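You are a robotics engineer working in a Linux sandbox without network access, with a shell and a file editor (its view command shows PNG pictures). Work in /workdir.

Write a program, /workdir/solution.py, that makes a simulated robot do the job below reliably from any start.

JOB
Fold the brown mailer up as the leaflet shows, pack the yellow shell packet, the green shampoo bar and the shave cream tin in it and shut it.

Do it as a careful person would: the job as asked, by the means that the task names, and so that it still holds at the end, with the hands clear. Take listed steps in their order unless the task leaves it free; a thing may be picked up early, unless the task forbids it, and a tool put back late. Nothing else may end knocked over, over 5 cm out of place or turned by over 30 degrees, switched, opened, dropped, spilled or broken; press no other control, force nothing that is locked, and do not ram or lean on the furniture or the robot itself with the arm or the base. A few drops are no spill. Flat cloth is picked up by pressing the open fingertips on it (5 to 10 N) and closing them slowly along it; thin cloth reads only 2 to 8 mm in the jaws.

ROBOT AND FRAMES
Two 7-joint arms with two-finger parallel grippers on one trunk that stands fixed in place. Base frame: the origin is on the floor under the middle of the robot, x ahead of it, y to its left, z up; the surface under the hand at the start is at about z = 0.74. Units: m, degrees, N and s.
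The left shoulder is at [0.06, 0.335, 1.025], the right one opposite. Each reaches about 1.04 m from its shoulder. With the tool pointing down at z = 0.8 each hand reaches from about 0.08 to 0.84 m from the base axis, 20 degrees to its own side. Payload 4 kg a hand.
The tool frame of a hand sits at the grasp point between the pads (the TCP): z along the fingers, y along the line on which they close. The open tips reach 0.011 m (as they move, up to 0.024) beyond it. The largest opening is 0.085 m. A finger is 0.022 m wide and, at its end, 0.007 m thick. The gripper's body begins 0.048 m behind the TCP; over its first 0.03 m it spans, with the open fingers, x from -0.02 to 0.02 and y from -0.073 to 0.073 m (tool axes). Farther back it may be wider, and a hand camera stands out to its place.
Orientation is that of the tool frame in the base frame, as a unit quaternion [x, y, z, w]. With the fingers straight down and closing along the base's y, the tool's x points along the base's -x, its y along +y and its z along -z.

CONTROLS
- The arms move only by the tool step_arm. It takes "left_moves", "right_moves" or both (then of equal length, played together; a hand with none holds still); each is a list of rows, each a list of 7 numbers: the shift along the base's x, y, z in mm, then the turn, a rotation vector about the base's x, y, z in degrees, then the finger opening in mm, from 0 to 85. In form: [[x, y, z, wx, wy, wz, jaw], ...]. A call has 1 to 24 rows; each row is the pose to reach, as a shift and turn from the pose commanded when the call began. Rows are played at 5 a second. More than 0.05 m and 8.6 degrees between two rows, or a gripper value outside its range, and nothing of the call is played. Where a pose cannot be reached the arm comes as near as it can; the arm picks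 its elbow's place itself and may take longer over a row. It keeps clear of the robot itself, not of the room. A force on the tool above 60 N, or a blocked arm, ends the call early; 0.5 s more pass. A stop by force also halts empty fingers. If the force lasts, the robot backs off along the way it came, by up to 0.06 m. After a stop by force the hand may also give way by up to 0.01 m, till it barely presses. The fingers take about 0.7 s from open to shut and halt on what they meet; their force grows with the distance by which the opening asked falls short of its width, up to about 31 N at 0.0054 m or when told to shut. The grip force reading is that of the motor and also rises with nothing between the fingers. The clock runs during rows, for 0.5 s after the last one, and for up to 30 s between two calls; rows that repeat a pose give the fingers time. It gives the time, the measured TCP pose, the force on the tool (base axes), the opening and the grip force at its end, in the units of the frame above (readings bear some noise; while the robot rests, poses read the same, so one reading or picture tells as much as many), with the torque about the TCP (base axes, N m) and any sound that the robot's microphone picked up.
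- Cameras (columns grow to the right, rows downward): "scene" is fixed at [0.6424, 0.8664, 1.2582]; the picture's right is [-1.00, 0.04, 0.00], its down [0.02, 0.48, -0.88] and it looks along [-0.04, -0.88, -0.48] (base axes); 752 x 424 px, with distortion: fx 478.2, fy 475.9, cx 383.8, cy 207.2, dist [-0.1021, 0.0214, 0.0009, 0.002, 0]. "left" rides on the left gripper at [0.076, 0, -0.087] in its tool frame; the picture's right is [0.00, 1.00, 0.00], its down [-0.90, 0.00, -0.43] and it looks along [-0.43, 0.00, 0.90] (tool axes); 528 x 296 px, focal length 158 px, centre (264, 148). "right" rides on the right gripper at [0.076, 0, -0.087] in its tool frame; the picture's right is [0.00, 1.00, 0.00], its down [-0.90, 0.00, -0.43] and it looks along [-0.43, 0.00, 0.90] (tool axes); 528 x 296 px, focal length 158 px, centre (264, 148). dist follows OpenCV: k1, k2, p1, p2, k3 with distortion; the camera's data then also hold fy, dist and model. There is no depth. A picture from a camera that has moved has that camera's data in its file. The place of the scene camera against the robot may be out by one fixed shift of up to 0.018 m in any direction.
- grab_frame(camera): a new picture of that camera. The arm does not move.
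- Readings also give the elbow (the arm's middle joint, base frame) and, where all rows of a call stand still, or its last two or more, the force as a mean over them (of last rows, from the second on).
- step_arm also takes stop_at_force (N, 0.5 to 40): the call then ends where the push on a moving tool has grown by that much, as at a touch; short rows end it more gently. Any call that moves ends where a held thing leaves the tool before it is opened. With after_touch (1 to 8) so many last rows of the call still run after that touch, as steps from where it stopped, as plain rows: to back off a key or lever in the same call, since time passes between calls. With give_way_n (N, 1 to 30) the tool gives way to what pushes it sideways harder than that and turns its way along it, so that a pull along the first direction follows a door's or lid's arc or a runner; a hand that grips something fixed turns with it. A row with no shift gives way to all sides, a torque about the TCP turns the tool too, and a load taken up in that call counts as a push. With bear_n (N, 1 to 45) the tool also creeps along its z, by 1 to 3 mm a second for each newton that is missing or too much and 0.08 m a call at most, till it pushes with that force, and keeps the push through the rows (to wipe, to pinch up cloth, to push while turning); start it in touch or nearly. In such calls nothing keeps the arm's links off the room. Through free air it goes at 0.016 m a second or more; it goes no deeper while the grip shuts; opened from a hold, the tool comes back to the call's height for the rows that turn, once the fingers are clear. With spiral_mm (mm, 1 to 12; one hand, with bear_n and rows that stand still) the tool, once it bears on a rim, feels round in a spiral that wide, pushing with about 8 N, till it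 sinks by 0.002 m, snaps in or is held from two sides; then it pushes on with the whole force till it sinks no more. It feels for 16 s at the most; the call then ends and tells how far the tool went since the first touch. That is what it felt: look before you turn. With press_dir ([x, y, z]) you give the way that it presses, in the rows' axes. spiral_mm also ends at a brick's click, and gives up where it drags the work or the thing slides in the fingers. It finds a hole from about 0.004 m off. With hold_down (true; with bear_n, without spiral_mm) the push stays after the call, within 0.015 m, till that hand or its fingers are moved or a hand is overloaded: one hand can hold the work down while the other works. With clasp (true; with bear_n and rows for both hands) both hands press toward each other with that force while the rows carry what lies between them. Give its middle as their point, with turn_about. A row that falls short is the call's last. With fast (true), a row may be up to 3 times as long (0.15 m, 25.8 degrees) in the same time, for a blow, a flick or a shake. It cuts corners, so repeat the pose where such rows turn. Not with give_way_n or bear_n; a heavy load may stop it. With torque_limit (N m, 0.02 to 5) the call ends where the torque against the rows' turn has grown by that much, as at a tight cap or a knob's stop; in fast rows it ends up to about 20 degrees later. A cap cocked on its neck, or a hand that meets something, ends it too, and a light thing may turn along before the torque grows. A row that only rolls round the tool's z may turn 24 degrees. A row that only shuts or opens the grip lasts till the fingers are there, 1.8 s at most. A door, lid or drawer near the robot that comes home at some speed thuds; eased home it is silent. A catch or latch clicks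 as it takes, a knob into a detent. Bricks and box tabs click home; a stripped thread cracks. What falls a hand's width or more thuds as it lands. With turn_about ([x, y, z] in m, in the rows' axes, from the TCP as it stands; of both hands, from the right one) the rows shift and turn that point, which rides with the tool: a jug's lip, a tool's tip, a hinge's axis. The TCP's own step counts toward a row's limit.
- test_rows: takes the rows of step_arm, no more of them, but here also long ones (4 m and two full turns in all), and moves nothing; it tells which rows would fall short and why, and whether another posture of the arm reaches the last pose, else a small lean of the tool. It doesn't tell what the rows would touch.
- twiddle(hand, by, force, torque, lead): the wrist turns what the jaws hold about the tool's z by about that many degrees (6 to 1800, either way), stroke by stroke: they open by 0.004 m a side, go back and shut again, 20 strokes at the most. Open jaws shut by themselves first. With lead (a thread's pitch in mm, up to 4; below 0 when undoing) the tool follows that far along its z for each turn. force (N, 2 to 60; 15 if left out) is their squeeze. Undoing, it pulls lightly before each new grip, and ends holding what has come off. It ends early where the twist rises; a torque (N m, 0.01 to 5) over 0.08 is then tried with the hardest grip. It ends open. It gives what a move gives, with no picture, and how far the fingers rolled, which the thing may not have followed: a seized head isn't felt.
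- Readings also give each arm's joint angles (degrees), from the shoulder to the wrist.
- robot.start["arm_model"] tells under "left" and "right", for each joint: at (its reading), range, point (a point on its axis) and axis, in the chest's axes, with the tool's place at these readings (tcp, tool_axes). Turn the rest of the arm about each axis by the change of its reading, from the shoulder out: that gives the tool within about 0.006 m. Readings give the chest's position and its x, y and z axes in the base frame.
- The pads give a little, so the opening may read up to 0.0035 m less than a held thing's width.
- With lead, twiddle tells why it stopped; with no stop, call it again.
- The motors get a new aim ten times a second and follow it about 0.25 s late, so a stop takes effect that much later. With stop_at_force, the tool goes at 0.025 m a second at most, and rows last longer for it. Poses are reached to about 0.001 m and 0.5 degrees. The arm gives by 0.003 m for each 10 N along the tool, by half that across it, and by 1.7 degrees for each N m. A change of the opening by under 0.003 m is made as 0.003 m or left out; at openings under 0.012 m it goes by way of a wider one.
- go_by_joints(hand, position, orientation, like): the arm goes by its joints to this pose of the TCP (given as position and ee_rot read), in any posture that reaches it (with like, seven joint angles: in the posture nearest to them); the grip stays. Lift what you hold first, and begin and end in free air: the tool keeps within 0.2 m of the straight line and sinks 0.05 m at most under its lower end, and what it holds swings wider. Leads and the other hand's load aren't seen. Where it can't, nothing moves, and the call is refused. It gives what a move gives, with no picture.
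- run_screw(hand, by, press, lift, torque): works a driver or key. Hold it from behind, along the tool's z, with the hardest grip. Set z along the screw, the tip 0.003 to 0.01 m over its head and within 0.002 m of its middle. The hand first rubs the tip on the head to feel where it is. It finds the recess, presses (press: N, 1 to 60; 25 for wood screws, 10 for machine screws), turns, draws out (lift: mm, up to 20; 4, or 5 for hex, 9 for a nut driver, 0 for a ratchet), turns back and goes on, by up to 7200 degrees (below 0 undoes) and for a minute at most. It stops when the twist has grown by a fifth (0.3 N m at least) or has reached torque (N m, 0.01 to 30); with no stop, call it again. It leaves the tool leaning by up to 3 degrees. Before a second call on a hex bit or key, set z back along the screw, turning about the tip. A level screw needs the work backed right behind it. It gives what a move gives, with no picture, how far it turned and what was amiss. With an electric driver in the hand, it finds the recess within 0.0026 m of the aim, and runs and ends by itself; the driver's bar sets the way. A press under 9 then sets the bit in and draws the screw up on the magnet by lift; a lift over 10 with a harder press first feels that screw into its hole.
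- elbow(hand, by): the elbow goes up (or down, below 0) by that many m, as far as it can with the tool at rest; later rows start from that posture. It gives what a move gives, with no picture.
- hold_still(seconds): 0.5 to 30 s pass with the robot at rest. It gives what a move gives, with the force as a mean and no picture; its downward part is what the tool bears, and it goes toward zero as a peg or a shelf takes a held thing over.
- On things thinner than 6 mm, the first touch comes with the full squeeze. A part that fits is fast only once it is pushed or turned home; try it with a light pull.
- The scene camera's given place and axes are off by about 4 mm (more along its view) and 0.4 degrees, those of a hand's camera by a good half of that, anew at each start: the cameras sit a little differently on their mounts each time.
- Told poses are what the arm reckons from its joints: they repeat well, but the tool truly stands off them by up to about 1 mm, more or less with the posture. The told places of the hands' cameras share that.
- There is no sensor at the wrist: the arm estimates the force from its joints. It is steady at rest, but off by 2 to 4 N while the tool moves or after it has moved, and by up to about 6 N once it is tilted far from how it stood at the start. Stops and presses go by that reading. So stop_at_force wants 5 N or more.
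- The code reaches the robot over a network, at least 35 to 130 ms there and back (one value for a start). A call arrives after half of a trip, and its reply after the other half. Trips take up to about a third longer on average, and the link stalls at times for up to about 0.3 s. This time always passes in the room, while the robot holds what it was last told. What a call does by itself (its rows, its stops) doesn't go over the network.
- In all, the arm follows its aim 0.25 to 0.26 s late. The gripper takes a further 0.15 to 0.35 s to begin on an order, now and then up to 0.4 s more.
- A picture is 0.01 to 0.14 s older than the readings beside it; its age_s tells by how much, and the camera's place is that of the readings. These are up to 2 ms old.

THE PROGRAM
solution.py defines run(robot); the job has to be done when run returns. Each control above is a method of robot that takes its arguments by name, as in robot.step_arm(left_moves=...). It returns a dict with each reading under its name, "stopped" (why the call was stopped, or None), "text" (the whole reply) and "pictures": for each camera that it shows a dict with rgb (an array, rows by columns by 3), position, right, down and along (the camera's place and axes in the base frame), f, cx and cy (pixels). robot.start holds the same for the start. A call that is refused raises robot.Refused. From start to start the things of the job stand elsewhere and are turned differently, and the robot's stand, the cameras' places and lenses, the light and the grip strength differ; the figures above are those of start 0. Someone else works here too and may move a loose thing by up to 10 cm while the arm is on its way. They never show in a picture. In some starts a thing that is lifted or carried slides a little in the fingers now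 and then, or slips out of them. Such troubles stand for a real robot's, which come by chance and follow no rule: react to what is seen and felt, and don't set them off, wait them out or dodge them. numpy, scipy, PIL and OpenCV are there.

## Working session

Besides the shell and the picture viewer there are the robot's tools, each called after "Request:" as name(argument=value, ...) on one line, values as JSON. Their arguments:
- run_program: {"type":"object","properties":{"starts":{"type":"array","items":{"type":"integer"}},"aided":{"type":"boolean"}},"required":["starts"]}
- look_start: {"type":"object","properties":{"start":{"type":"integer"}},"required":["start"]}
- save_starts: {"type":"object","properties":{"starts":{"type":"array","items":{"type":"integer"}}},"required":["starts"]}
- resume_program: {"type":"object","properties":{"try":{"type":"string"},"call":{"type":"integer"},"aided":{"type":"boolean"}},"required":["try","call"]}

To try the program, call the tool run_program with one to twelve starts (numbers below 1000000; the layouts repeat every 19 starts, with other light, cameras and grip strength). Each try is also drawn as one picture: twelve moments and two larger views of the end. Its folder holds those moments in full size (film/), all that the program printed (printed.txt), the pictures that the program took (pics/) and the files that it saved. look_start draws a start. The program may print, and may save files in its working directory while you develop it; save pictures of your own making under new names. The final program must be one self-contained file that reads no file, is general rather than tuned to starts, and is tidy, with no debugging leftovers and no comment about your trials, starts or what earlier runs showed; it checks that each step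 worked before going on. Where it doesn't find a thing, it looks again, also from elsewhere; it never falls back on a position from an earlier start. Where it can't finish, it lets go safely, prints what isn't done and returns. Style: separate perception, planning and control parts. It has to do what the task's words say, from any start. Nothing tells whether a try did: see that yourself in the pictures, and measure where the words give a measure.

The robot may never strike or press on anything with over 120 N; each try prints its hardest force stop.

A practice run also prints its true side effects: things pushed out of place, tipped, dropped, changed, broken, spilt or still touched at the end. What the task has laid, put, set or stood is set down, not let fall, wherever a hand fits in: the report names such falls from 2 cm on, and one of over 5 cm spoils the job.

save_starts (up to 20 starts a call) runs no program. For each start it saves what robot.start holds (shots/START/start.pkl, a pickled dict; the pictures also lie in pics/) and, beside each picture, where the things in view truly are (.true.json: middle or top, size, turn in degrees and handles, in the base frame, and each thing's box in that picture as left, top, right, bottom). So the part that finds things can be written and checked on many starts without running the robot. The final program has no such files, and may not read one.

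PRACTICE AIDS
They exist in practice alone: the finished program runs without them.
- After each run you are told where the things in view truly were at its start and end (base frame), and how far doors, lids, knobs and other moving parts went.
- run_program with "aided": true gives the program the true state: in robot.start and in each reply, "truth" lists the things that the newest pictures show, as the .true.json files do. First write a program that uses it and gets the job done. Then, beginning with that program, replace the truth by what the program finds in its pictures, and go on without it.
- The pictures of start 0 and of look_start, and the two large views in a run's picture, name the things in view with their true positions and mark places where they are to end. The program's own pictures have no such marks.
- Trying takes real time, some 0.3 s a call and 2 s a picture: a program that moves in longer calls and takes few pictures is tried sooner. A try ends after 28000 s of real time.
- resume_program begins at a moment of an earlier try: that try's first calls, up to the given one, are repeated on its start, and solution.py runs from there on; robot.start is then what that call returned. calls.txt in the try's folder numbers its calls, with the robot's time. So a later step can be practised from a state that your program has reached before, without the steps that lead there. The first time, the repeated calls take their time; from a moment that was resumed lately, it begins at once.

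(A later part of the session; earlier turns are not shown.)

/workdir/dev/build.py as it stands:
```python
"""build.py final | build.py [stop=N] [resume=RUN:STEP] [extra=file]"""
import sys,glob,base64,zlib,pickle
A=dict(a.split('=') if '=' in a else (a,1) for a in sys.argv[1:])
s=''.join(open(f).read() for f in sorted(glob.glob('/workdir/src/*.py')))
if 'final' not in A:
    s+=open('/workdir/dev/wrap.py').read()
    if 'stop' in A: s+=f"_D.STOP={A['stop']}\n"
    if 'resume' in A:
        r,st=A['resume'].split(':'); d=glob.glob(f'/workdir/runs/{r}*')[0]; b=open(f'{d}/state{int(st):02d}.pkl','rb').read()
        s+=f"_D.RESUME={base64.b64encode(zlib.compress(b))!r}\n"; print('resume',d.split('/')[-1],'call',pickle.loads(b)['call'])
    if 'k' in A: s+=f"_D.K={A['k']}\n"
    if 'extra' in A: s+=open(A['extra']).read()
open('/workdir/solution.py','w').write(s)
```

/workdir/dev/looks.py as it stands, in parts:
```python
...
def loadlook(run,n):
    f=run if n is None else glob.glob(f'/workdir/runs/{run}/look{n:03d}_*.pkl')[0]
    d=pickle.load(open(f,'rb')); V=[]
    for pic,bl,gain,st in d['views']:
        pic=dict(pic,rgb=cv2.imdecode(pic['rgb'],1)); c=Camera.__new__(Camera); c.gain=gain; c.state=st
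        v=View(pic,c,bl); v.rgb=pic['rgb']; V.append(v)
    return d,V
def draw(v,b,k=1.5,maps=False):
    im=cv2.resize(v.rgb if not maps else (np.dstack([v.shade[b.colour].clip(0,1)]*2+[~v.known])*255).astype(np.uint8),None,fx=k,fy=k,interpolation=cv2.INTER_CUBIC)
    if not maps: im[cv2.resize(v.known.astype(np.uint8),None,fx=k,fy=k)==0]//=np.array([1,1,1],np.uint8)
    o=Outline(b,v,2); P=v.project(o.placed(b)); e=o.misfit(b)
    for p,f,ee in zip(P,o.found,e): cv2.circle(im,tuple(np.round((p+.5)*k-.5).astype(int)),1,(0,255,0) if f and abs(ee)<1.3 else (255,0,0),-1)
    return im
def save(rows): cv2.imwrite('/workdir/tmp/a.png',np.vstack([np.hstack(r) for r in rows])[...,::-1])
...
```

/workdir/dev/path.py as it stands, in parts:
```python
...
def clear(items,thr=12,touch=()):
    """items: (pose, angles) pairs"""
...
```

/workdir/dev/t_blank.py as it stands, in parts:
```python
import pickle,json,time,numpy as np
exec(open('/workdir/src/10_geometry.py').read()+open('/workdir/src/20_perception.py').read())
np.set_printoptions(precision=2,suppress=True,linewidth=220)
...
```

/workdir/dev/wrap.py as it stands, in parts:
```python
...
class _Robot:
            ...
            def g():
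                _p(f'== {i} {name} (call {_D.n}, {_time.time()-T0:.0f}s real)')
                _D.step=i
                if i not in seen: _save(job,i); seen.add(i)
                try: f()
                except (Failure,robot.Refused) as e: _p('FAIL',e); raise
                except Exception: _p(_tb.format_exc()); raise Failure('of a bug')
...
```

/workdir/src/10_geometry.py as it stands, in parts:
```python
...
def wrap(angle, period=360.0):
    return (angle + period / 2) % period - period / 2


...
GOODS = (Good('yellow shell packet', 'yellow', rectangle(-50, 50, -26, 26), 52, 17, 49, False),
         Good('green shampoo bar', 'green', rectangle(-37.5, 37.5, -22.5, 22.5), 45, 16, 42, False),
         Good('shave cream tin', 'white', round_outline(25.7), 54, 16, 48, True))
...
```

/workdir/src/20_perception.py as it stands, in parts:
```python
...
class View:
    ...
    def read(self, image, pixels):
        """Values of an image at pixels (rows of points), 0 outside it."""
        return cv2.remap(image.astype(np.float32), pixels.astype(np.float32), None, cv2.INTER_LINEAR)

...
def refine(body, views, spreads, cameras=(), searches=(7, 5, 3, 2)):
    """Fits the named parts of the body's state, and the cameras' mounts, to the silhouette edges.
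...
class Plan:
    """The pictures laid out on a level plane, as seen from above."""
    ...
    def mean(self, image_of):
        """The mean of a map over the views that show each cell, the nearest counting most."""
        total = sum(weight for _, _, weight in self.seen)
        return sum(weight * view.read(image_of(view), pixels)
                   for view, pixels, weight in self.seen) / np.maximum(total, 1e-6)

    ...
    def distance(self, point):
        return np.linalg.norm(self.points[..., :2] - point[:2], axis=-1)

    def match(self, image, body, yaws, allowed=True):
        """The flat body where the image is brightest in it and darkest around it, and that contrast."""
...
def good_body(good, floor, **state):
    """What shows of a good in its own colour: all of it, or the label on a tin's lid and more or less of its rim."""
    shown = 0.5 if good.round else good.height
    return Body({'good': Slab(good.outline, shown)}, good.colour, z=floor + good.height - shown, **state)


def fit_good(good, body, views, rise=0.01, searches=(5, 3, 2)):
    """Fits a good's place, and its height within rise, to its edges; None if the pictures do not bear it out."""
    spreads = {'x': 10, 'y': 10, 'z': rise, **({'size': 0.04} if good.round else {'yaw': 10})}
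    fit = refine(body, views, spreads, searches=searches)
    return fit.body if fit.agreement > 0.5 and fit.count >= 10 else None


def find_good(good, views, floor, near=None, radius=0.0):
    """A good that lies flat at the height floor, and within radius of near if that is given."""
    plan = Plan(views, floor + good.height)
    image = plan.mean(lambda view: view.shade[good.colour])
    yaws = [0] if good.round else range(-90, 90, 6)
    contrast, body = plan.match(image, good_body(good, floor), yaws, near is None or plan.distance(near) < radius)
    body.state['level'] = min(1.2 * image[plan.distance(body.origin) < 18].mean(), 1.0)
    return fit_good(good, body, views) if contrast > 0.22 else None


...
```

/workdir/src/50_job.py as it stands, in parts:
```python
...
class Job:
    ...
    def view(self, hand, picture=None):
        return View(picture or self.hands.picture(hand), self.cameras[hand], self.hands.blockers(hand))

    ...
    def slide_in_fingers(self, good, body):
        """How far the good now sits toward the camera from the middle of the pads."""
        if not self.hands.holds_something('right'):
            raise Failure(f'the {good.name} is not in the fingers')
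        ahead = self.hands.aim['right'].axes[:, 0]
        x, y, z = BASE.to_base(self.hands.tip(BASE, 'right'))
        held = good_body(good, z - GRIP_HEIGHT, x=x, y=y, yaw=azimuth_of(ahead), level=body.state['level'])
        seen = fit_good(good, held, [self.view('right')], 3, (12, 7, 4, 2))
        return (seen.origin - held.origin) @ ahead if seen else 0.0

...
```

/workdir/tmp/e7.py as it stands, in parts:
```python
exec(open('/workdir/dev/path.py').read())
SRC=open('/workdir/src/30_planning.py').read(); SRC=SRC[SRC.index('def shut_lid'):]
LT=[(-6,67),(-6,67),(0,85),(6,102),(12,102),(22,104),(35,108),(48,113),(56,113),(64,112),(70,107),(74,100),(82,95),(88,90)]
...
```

```bash
cd /workdir; sed -n '/DROP/,$p' runs/048_start22/log.txt | cut -c1-150 | head -62
```

```text
DROP yellow 135
 goods yellow[134. -30. 8.] t0 y-5 green[541. 4. 16.] t0 y58 white[584. 71. 16.] t0 y58
#319 593s r:[135 -23 113] F[0 0 -2] w61 [0.5 -0.6 -0.4] 
FAIL dropped on purpose
#320 595s l:[-242 -27 130] F[0 0 -1] w85 [0.5 -0.6 -0.4] 
#321 596s l:[-242 -28 200] F[-2 -1 0] w85 [0.5 -0.6 -0.4] 
#322 597s l:[-243 4 230] F[-2 0 1] w85 [0.5 -0.6 -0.4] 
#323 598s r:[135 -23 113] F[-2 1 0] w71 [0.5 -0.6 -0.4] 
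#324 600s r:[135 -24 183] F[0 -2 1] w71 [0.5 -0.6 -0.4] 
#325 601s r:[134 14 212] F[-1 -1 0] w71 [0.5 -0.6 -0.4] 
#326 603s l:[-240 -30 130] F[-1 1 0] w85 [0.5 -0.6 -0.4] 
#327 604s l:[-240 -30 130] F[-1 1 0] w85 [0.5 -0.6 -0.4] 
#328 606s r:[240 -29 130] F[0 -2 0] w85 [0.5 -0.6 -0.4] 
#329 612s r:[240 -30 130] F[-2 -2 -1] w85 [0.5 -0.6 -0.4] 
#330 615s l:[-240 -40 170] F[-1 -1 0] w85 r:[241 -40 170] F[0 -2 0] w85 [0.5 -0.6 -0.4] 
 L5 ag0.86 n382 err [-2.4 -0.2 0.]
== 10 pack the yellow shell packet (call 332, 45s real)
#333 617s l:[-240 -30 130] F[-2 0 -1] w85 [-2.4 -0.2 0.] 
#334 621s l:[-240 -30 130] F[-1 -1 -1] w85 [-2.4 -0.2 0.] 
#335 622s r:[240 -29 130] F[0 -2 -2] w85 [-2.4 -0.2 0.] 
#337 629s r:[240 -31 129] F[1 -1 1] w85 [-2.4 -0.2 0.] 
#338 632s r:[566 6 170] F[0 -1 0] w85 [-2.4 -0.2 0.] 
 L6 yellow None None 0
#340 635s r:[566 7 169] F[-1 -1 0] w85 [-2.4 -0.2 0.] 
 L7 yellow None None 0
#342 638s r:[378 -11 170] F[-1 0 -1] w85 [-2.4 -0.2 0.] 
 L8 yellow None None 0
#344 640s r:[190 -31 170] F[-1 -1 0] w85 [-2.4 -0.2 0.] 
 L9 yellow [437. 94.2 748.] [-1. -0.2 -8.5 0.1] 0
 L10 yellow [434.7 94.6 740.] [1.3 -0.6 -0.5 -0.3] 0
 beside [131.3 -29.8 17.]
 goods yellow[132. -29. 8.] t0 y-5 green[538. 8. 16.] t0 y58 white[580. 75. 16.] t0 y58
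#347 643s r:[131 -29 62] F[0 0 0] w0 [-2.4 -0.2 0.] 
#348 646s r:[131 -29 21] F[0 -2 2] w0 [-2.4 -0.2 0.] 
#349 647s r:[131 -29 21] F[1 -3 8] w0 [-2.4 -0.2 0.] 
#350 651s r:[202 -28 21] F[-4 -2 8] w0 j6=14 [-2.4 -0.2 0.] 
#351 652s r:[184 -31 121] F[-1 -1 2] w0 [-2.4 -0.2 0.] 
#352 654s r:[190 -30 170] F[0 -1 -1] w85 [-2.4 -0.2 0.] 
 L11 yellow None None 0
 beside [180. -32.3 17.]
 goods yellow[199. -28. 8.] t0 y-5 green[538. 8. 16.] t0 y58 white[580. 75. 16.] t0 y58
#355 657s r:[180 -33 62] F[0 -3 1] w0 [-2.4 -0.2 0.] 
#356 660s r:[180 -33 21] F[1 -2 0] w0 [-2.4 -0.2 0.] 
#357 661s r:[180 -33 21] F[3 -4 9] w0 j6=15 [-2.4 -0.2 0.] 
#358 664s r:[204 -29 21] F[-1 -3 7] w0 j6=14 [-2.4 -0.2 0.] 
#359 665s r:[231 -33 120] F[0 -1 2] w0 [-2.4 -0.2 0.] 
#360 667s r:[190 -30 170] F[0 -2 0] w85 [-2.4 -0.2 0.] 
 L12 yellow None None 0
 beside None
 goods yellow[223. -25. 8.] t0 y-5 green[538. 8. 16.] t0 y58 white[580. 75. 16.] t0 y58
#363 671s r:[1 -8 110] F[-1 0 1] w85 [-2.4 -0.2 0.] 
 inside None
 goods yellow[223. -25. 8.] t0 y-5 green[538. 8. 16.] t0 y58 white[580. 75. 16.] t0 y58
#365 675s r:[195 -29 110] F[0 -1 0] w85 [-2.4 -0.2 0.] 
FAIL the yellow shell packet is not to be seen in the mailer
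#366 676s l:[-240 -30 130] F[0 1 0] w85 [-2.4 -0.2 0.] 
#367 677s l:[-239 -31 200] F[-1 -1 -1] w85 [-2.4 -0.2 0.] 
#368 679s l:[-240 2 230] F[-2 0 0] w85 [-2.4 -0.2 0.] 
#369 680s r:[195 -29 110] F[0 -1 0] w85 [-2.4 -0.2 0.] 
#370 681s r:[195 -30 180] F[-2 -2 -1] w85 [-2.4 -0.2 0.] 
#371 682s r:[193 10 210] F[-1 0 -2] w85 [-2.4 -0.2 0.] 
#372 684s l:[-240 -31 130] F[-1 0 0] w85 [-2.4 -0.2 0.] 
```

```bash
cd /workdir; cat > tmp/t8.py <<'E'
import sys; sys.argv=['x']
exec(open('/workdir/dev/looks.py').read().split("if __name__")[0])
rows=[]
for n in (8,11,12):
    d,V=loadlook('048_start22',n); g=GOODS[0]; floor,near,radius=d['args'][0]
    for floor in (748,740):
        plan=Plan(V,floor+g.height); image=plan.mean(lambda v:v.shade[g.colour])
        c,b=plan.match(image,good_body(g,floor),range(-90,90,6),plan.distance(near)<radius)
        b.state['level']=min(1.2*image[plan.distance(b.origin)<18].mean(),1)
        f=refine(b,V,{'x':10,'y':10,'z':.01,'yaw':10},searches=(5,3,2))
        print(n,floor,round(c,2),b.origin,b.state['level'],f.agreement,f.count,d['things'][g.name]['centre'])
    rows.append([draw(V[0],f.body,1.2),draw(V[0],f.body,1.2,True)])
save(rows[:2])
E
python3 tmp/t8.py
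```

```text
8 748 0.02 [ 460. -305.  748.] 0.0 0.0 0 [0.436, 0.094, 0.748]
8 740 0.02 [ 457. -317.  740.] 0.0 0.0 0 [0.436, 0.094, 0.748]
11 748 0.84 [433.  31. 748.] 1 0.48333333333333334 29 [0.434, 0.027, 0.748]
11 740 0.88 [433.  28. 740.] 1 0.9666666666666667 58 [0.434, 0.027, 0.748]
12 748 0.85 [436.   7. 748.] 1 0.48333333333333334 29 [0.436, 0.003, 0.748]
12 740 0.89 [436.   4. 740.] 1 0.6333333333333333 38 [0.436, 0.003, 0.748]<string>:392: RuntimeWarning: divide by zero encountered in divide
<string>:392: RuntimeWarning: invalid value encountered in divide
<string>:396: RuntimeWarning: invalid value encountered in subtract
```

View /workdir/tmp/a.png

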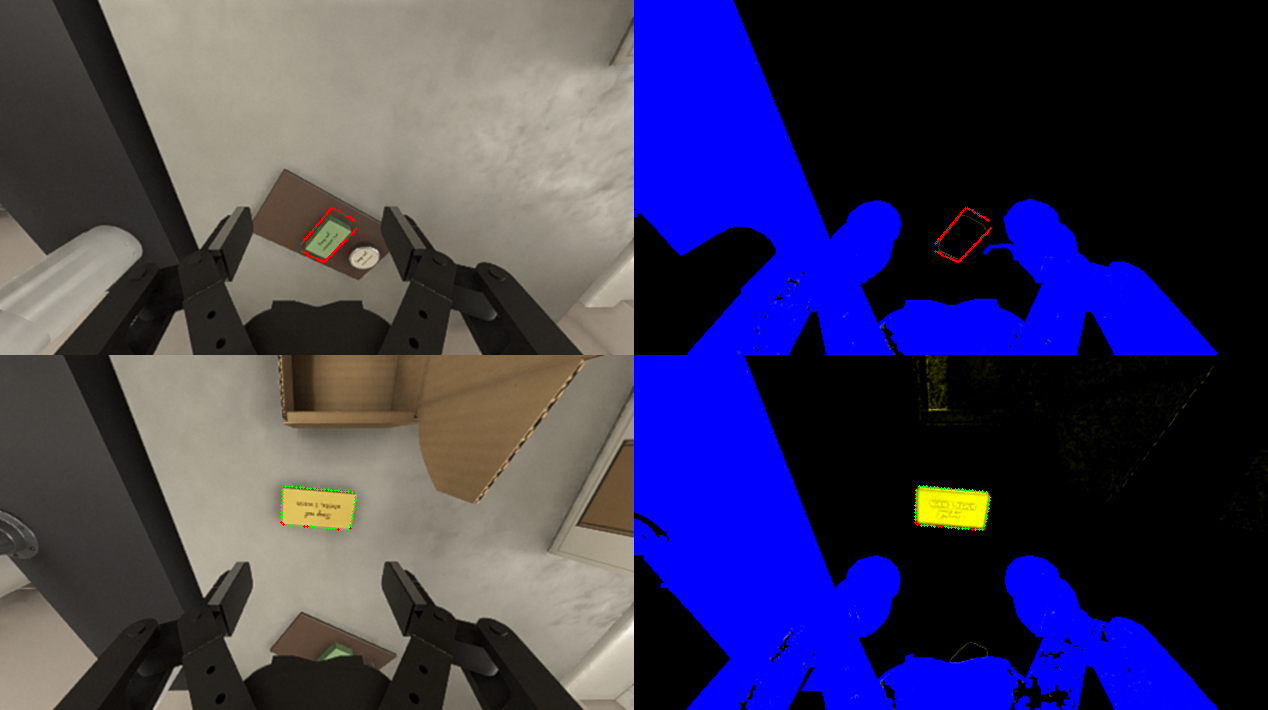

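```bash
cd /workdir; python3 - <<'E'
def sub(f,a,b,n=1):
    s=open(f).read(); assert s.count(a)==n,(f,a,s.count(a)); open(f,'w').write(s.replace(a,b))
g,f,p,c,j='src/10_geometry.py','src/20_perception.py','src/30_planning.py','src/40_control.py','src/50_job.py'
sub(f,'''def fit_good(good, body, views, rise=0.01, searches=(5, 3, 2)):
    """Fits a good's place, and its height within rise, to its edges; None if the pictures do not bear it out."""
    spreads = {'x': 10, 'y': 10, 'z': rise, **({'size': 0.04} if good.round else {'yaw': 10})}
    fit = refine(body, views, spreads, searches=searches)
''','''def fit_good(body, views, searches, **spreads):
    """Fits a good's place and the other parts named to its edges; None if the pictures do not bear it out."""
    fit = refine(body, views, {'x': 10, 'y': 10, 'yaw': 10, **spreads}, searches=searches)
''')
sub(f,"return fit_good(good, body, views) if","return fit_good(body, views, (5, 3, 2), size=0.04) if")
sub(j,"fit_good(good, held, [self.view('right')], 3, (12, 7, 4, 2))","fit_good(held, [self.view('right')], (12, 7, 4, 2), z=3)")
E
cat > tmp/t9.py <<'E'
import sys; sys.argv=['x']
exec(open('/workdir/dev/looks.py').read().split("if __name__")[0])
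from multiprocessing import Pool
_r=refine; last={}
def refine(*a,**k):
    f=_r(*a,**k); last['f']=f; return f
def one(fn):
    d,V=loadlook(fn,None); g=[g for g in GOODS if g.name==d['good']][0]; last.clear()
    b=find_good(g,V,*d['args'][0],**d['args'][1]); t=d['things'].get(g.name)
    if not t: return None
    e=b and np.r_[(np.array(t['centre'])*1000-b.origin)[:2],0 if g.round else wrap(t['yaw']-b.state['yaw'],180)]
    return fn[14:-9],g.colour,e,last and round(last['f'].agreement,2),b and round(b.state['size'],2)
with Pool(8) as P: R=[r for r in P.map(one,sorted(glob.glob('/workdir/runs/04[5678]_start*/look*good.pkl'))) if r]
for c in ('yellow','green','white'):
    E=np.array([r[2] for r in R if r[1]==c and r[2] is not None]); A=[r[3] for r in R if r[1]==c and r[2] is not None]
    print(c,len(E),np.percentile(np.abs(E),[50,95,100],axis=0).T.tolist(),np.percentile(A,[0,5,50]).round(2).tolist())
for r in R:
    if (r[2] is None and r[3]) or (r[2] is not None and (r[3]<.7 or np.abs(r[2]).max()>3)): print(*r)
E
python3 tmp/t9.py 2>&1 | sed 's/\(\.[0-9]\{1\}\)[0-9]\{3,\}/\1/g' | head -50
```

```text
yellow 114 [[0.6, 1.9, 2.8], [1.1, 3.1, 4.1], [0.3, 0.8, 1.3]] [0.7, 0.77, 0.93]
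green 105 [[0.7, 1.7, 2.1], [0.6, 2.0, 2.9], [0.3, 0.7, 1.9]] [0.77, 0.84, 1.0]
white 95 [[0.6, 1.5, 9.7], [0.9, 2.0, 2.4], [0.0, 0.0, 0.0]] [0.6, 0.78, 0.92]
045_start0/look002 yellow [-0.5  4.1  0.2] 0.76 1.02
045_start0/look065 white None {'f': Fit(body=<__main__.Body object at 0x7ff20d15ee90>, agreement=0.8, count=167)} None
045_start0/look066 white None {'f': Fit(body=<__main__.Body object at 0x7ff20d15ee90>, agreement=0.8, count=167)} None
045_start0/look067 white None {'f': Fit(body=<__main__.Body object at 0x7ff20d15ee90>, agreement=0.8, count=167)} None
045_start0/look068 white None {'f': Fit(body=<__main__.Body object at 0x7ff20d15ee90>, agreement=0.8, count=167)} None
045_start0/look070 white None {'f': Fit(body=<__main__.Body object at 0x7ff20d15ee90>, agreement=0.8, count=167)} None
045_start0/look071 white None {'f': Fit(body=<__main__.Body object at 0x7ff20d15ee90>, agreement=0.8, count=167)} None
045_start0/look072 white None {'f': Fit(body=<__main__.Body object at 0x7ff20d15ee90>, agreement=0.8, count=167)} None
045_start0/look073 white None {'f': Fit(body=<__main__.Body object at 0x7ff20d15ee90>, agreement=0.8, count=167)} None
045_start0/look074 white None {'f': Fit(body=<__main__.Body object at 0x7ff20d15ee90>, agreement=0.8, count=167)} None
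045_start0/look075 white None {'f': Fit(body=<__main__.Body object at 0x7ff20d15ee90>, agreement=0.8, count=167)} None
045_start10/look059 white [-7.6  0.9  0. ] 0.91 1.04
045_start16/look055 white [-9.7  0.9  0. ] 1.0 1.04
045_start3/look002 yellow [-1.8  3.1 -0.6] 0.91 1.02
045_start3/look041 yellow [-0.4  3.2  0.3] 0.8 1.04
045_start3/look057 white [-9.7  2.4  0. ] 1.0 1.04
046_start0/look002 yellow [-0.4  4.1  0.3] 0.77 1.02
047_start21/look052 white None {'f': Fit(body=<__main__.Body object at 0x7ff20d15f110>, agreement=0.0, count=4)} None
047_start21/look053 white None 0.08 None
047_start21/look056 white None {'f': Fit(body=<__main__.Body object at 0x7ff20d15f110>, agreement=0.0, count=4)} None
047_start21/look057 white None 0.09 None
047_start21/look059 white None 0.06 None
047_start21/look060 white None {'f': Fit(body=<__main__.Body object at 0x7ff20d17d480>, agreement=1.0, count=80)} None
047_start21/look061 white None 0.02 None
047_start23/look002 yellow [0.5 3.9 0.3] 0.79 1.0
047_start26/look039 yellow [0.2 3.4 0.5] 0.87 1.03
047_start26/look040 yellow [0.2 3.1 0.6] 0.81 1.02
047_start29/look037 yellow [ 0.6  3.1 -0.7] 0.95 1.0
047_start34/look048 white [-1.2 -1.2  0. ] 0.6 0.99
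048_start22/look006 yellow None {'f': Fit(body=<__main__.Body object at 0x7ff20d1a0dd0>, agreement=0.2, count=11)} None
048_start22/look007 yellow None {'f': Fit(body=<__main__.Body object at 0x7ff20d1a0dd0>, agreement=0.2, count=11)} None
048_start22/look008 yellow None {'f': Fit(body=<__main__.Body object at 0x7ff20d1a0dd0>, agreement=0.2, count=11)} None
048_start22/look014 yellow None {'f': Fit(body=<__main__.Body object at 0x7ff20d1a0dd0>, agreement=0.2, count=11)} None
048_start22/look015 yellow None {'f': Fit(body=<__main__.Body object at 0x7ff20d1a0dd0>, agreement=0.2, count=11)} None
048_start22/look016 yellow None 0.28 None
048_start22/look019 yellow None {'f': Fit(body=<__main__.Body object at 0x7ff20d17d6e0>, agreement=1.0, count=60)} None
048_start22/look020 yellow None {'f': Fit(body=<__main__.Body object at 0x7ff20d17d6e0>, agreement=1.0, count=60)} None
048_start22/look021 yellow None 0.28 None
```

```bash
cd /workdir; python3 dev/build.py resume=047_start22:10 extra=dev/drop.py
```

```text
resume 047_start22 call 293
```

Request:
resume_program(try="047_start22", call=293, aided=true)

```text
start 22: the program ran to its end; ended at 1263 s after 401 calls; force stops 0; side effects: kit bar was dropped, not set down; kit tin was dropped, not set down; green shampoo bar was let fall 10 cm into its place; shave cream tin was let fall 9 cm into its place; picture: runs/049_start22/film.png
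truly, at the start (base frame, m): brown mailer middle [0.435, 0.073, 0.741], turned -133.0 degrees; yellow shell packet middle [0.391, -0.268, 0.756], turned 56.0 degrees; brown mailer inside top [0.438, 0.07, 0.743], turned -133.0 degrees; green shampoo bar middle [0.458, -0.313, 0.756], turned 56.0 degrees; shave cream tin middle [0.524, -0.358, 0.756], turned 56.0 degrees; brown goods board middle [0.458, -0.313, 0.744], turned 56.0 degrees; brown mailer front wall middle [0.366, 0.137, 0.741], turned to 0.0 degrees (shut 90.0, open 0.0); brown mailer left outer wall middle [0.526, 0.171, 0.741], turned to -0.0 degrees (shut 90.0, open 0.0); brown mailer back wall middle [0.504, 0.009, 0.741], turned to -0.0 degrees (shut 90.0, open 0.0); brown mailer left front ear middle [0.449, 0.225, 0.741], turned to -0.0 degrees (shut 90.0, open 0.0); brown mailer right lid wing middle [0.495, -0.138, 0.741], turned to 0.0 degrees (shut 90.0, open 0.0); brown mailer left back ear middle [0.586, 0.099, 0.741], turned to 0.0 degrees (shut 90.0, open 0.0); brown mailer left wall top middle [0.553, 0.2, 0.741], turned to 0.0 degrees (shut 90.0, open 0.0); brown mailer right outer wall middle [0.344, -0.025, 0.741], turned to -0.0 degrees (shut 90.0, open 0.0); brown mailer right front ear middle [0.284, 0.048, 0.741], turned to -0.0 degrees (shut 90.0, open 0.0); brown mailer left inner wall middle [0.579, 0.228, 0.741], turned to 0.0 degrees (shut 90.0, open 0.0)
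truly, at the end (base frame, m): brown mailer middle [0.468, 0.227, 0.741], turned -92.0 degrees; yellow shell packet middle [0.475, 0.238, 0.751], turned -2.0 degrees; green shampoo bar middle [0.462, 0.188, 0.751], turned -2.0 degrees; shave cream tin middle [0.4, -0.012, 0.748], turned -165.0 degrees; brown mailer right lid wing middle [0.528, 0.111, 0.87], turned to 0.0 degrees (shut 90.0, open 0.0); brown mailer left lid wing middle [0.536, 0.338, 0.87], turned to 0.5 degrees (shut 90.0, open 0.0); brown mailer right wall top middle [0.464, 0.132, 0.812], turned to 92.1 degrees (shut 90.0, open 0.0); brown mailer left wall top middle [0.471, 0.322, 0.812], turned to 94.7 degrees (shut 90.0, open 0.0); brown mailer right outer wall middle [0.464, 0.129, 0.777], turned to 89.6 degrees (shut 90.0, open 0.0); brown mailer right inner wall middle [0.464, 0.136, 0.777], turned to 87.3 degrees (shut 90.0, open 0.0); brown mailer right back ear middle [0.497, 0.131, 0.776], turned to 89.5 degrees (shut 90.0, open 0.0); brown mailer left outer wall middle [0.471, 0.326, 0.777], turned to 89.6 degrees (shut 90.0, open 0.0); brown mailer tuck flap middle [0.539, 0.225, 0.959], turned to 0.6 degrees (shut 90.0, open 0.0); brown mailer lid middle [0.532, 0.225, 0.87], turned to -4.0 degrees (shut 90.0, open 0.0); brown mailer front wall middle [0.408, 0.229, 0.777], turned to 89.4 degrees (shut 90.0, open 0.0); brown mailer back wall middle [0.527, 0.225, 0.777], turned to 89.3 degrees (shut 90.0, open 0.0)
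truly, parts that move: brown mailer front wall turns from 90 (shut) to 0 (open) degrees: 0 at the start, 0 to 89.4 on the way, 89.4 at the end; brown mailer left outer wall turns from 90 (shut) to 0 (open) degrees: -0 at the start, -0 to 89.6 on the way, 89.6 at the end; brown mailer back wall turns from 90 (shut) to 0 (open) degrees: -0 at the start, -0 to 89.3 on the way, 89.3 at the end; brown mailer left front ear turns from 90 (shut) to 0 (open) degrees: -0 at the start, -0 to 89.5 on the way, 89.5 at the end; brown mailer right lid wing turns from 90 (shut) to 0 (open) degrees: 0 at the start, 0 to 0 on the way, 0 at the end; brown mailer left back ear turns from 90 (shut) to 0 (open) degrees: 0 at the start, 0 to 89.5 on the way, 89.5 at the end; brown mailer left wall top turns from 90 (shut) to 0 (open) degrees: 0 at the start, 0 to 94.7 on the way, 94.7 at the end; brown mailer right outer wall turns from 90 (shut) to 0 (open) degrees: -0 at the start, -0 to 89.6 on the way, 89.6 at the end
Trying to pack the yellow shell packet: dropped on purpose.
Trying to pack the yellow shell packet: dropped on purpose.
Trying to pack the green shampoo bar: dropped on purpose.
Trying to pack the green shampoo bar: dropped on purpose.
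Trying to pack the shave cream tin: dropped on purpose.
Trying to pack the shave cream tin: the shave cream tin has gone from its place.
Trying to pack the shave cream tin: the shave cream tin has gone from its place.
Trying to pack the shave cream tin: the shave cream tin has gone from its place.
Not done: pack the shave cream tin; fold the tuck flap in; fold the left wing in; fold the right wing in; shut the lid.
```

```bash
cd /workdir; ls runs | tail -20; wc -l src/*.py
```

```text
046_start12
046_start13
046_start16
046_start17
046_start18
046_start5
046_start9
047_start20
047_start21
047_start22
047_start23
047_start25
047_start26
047_start27
047_start29
047_start30
047_start33
047_start34
048_start22
049_start22
  214 src/10_geometry.py
  395 src/20_perception.py
  522 src/30_planning.py
  263 src/40_control.py
  610 src/50_job.py
 2004 total
```

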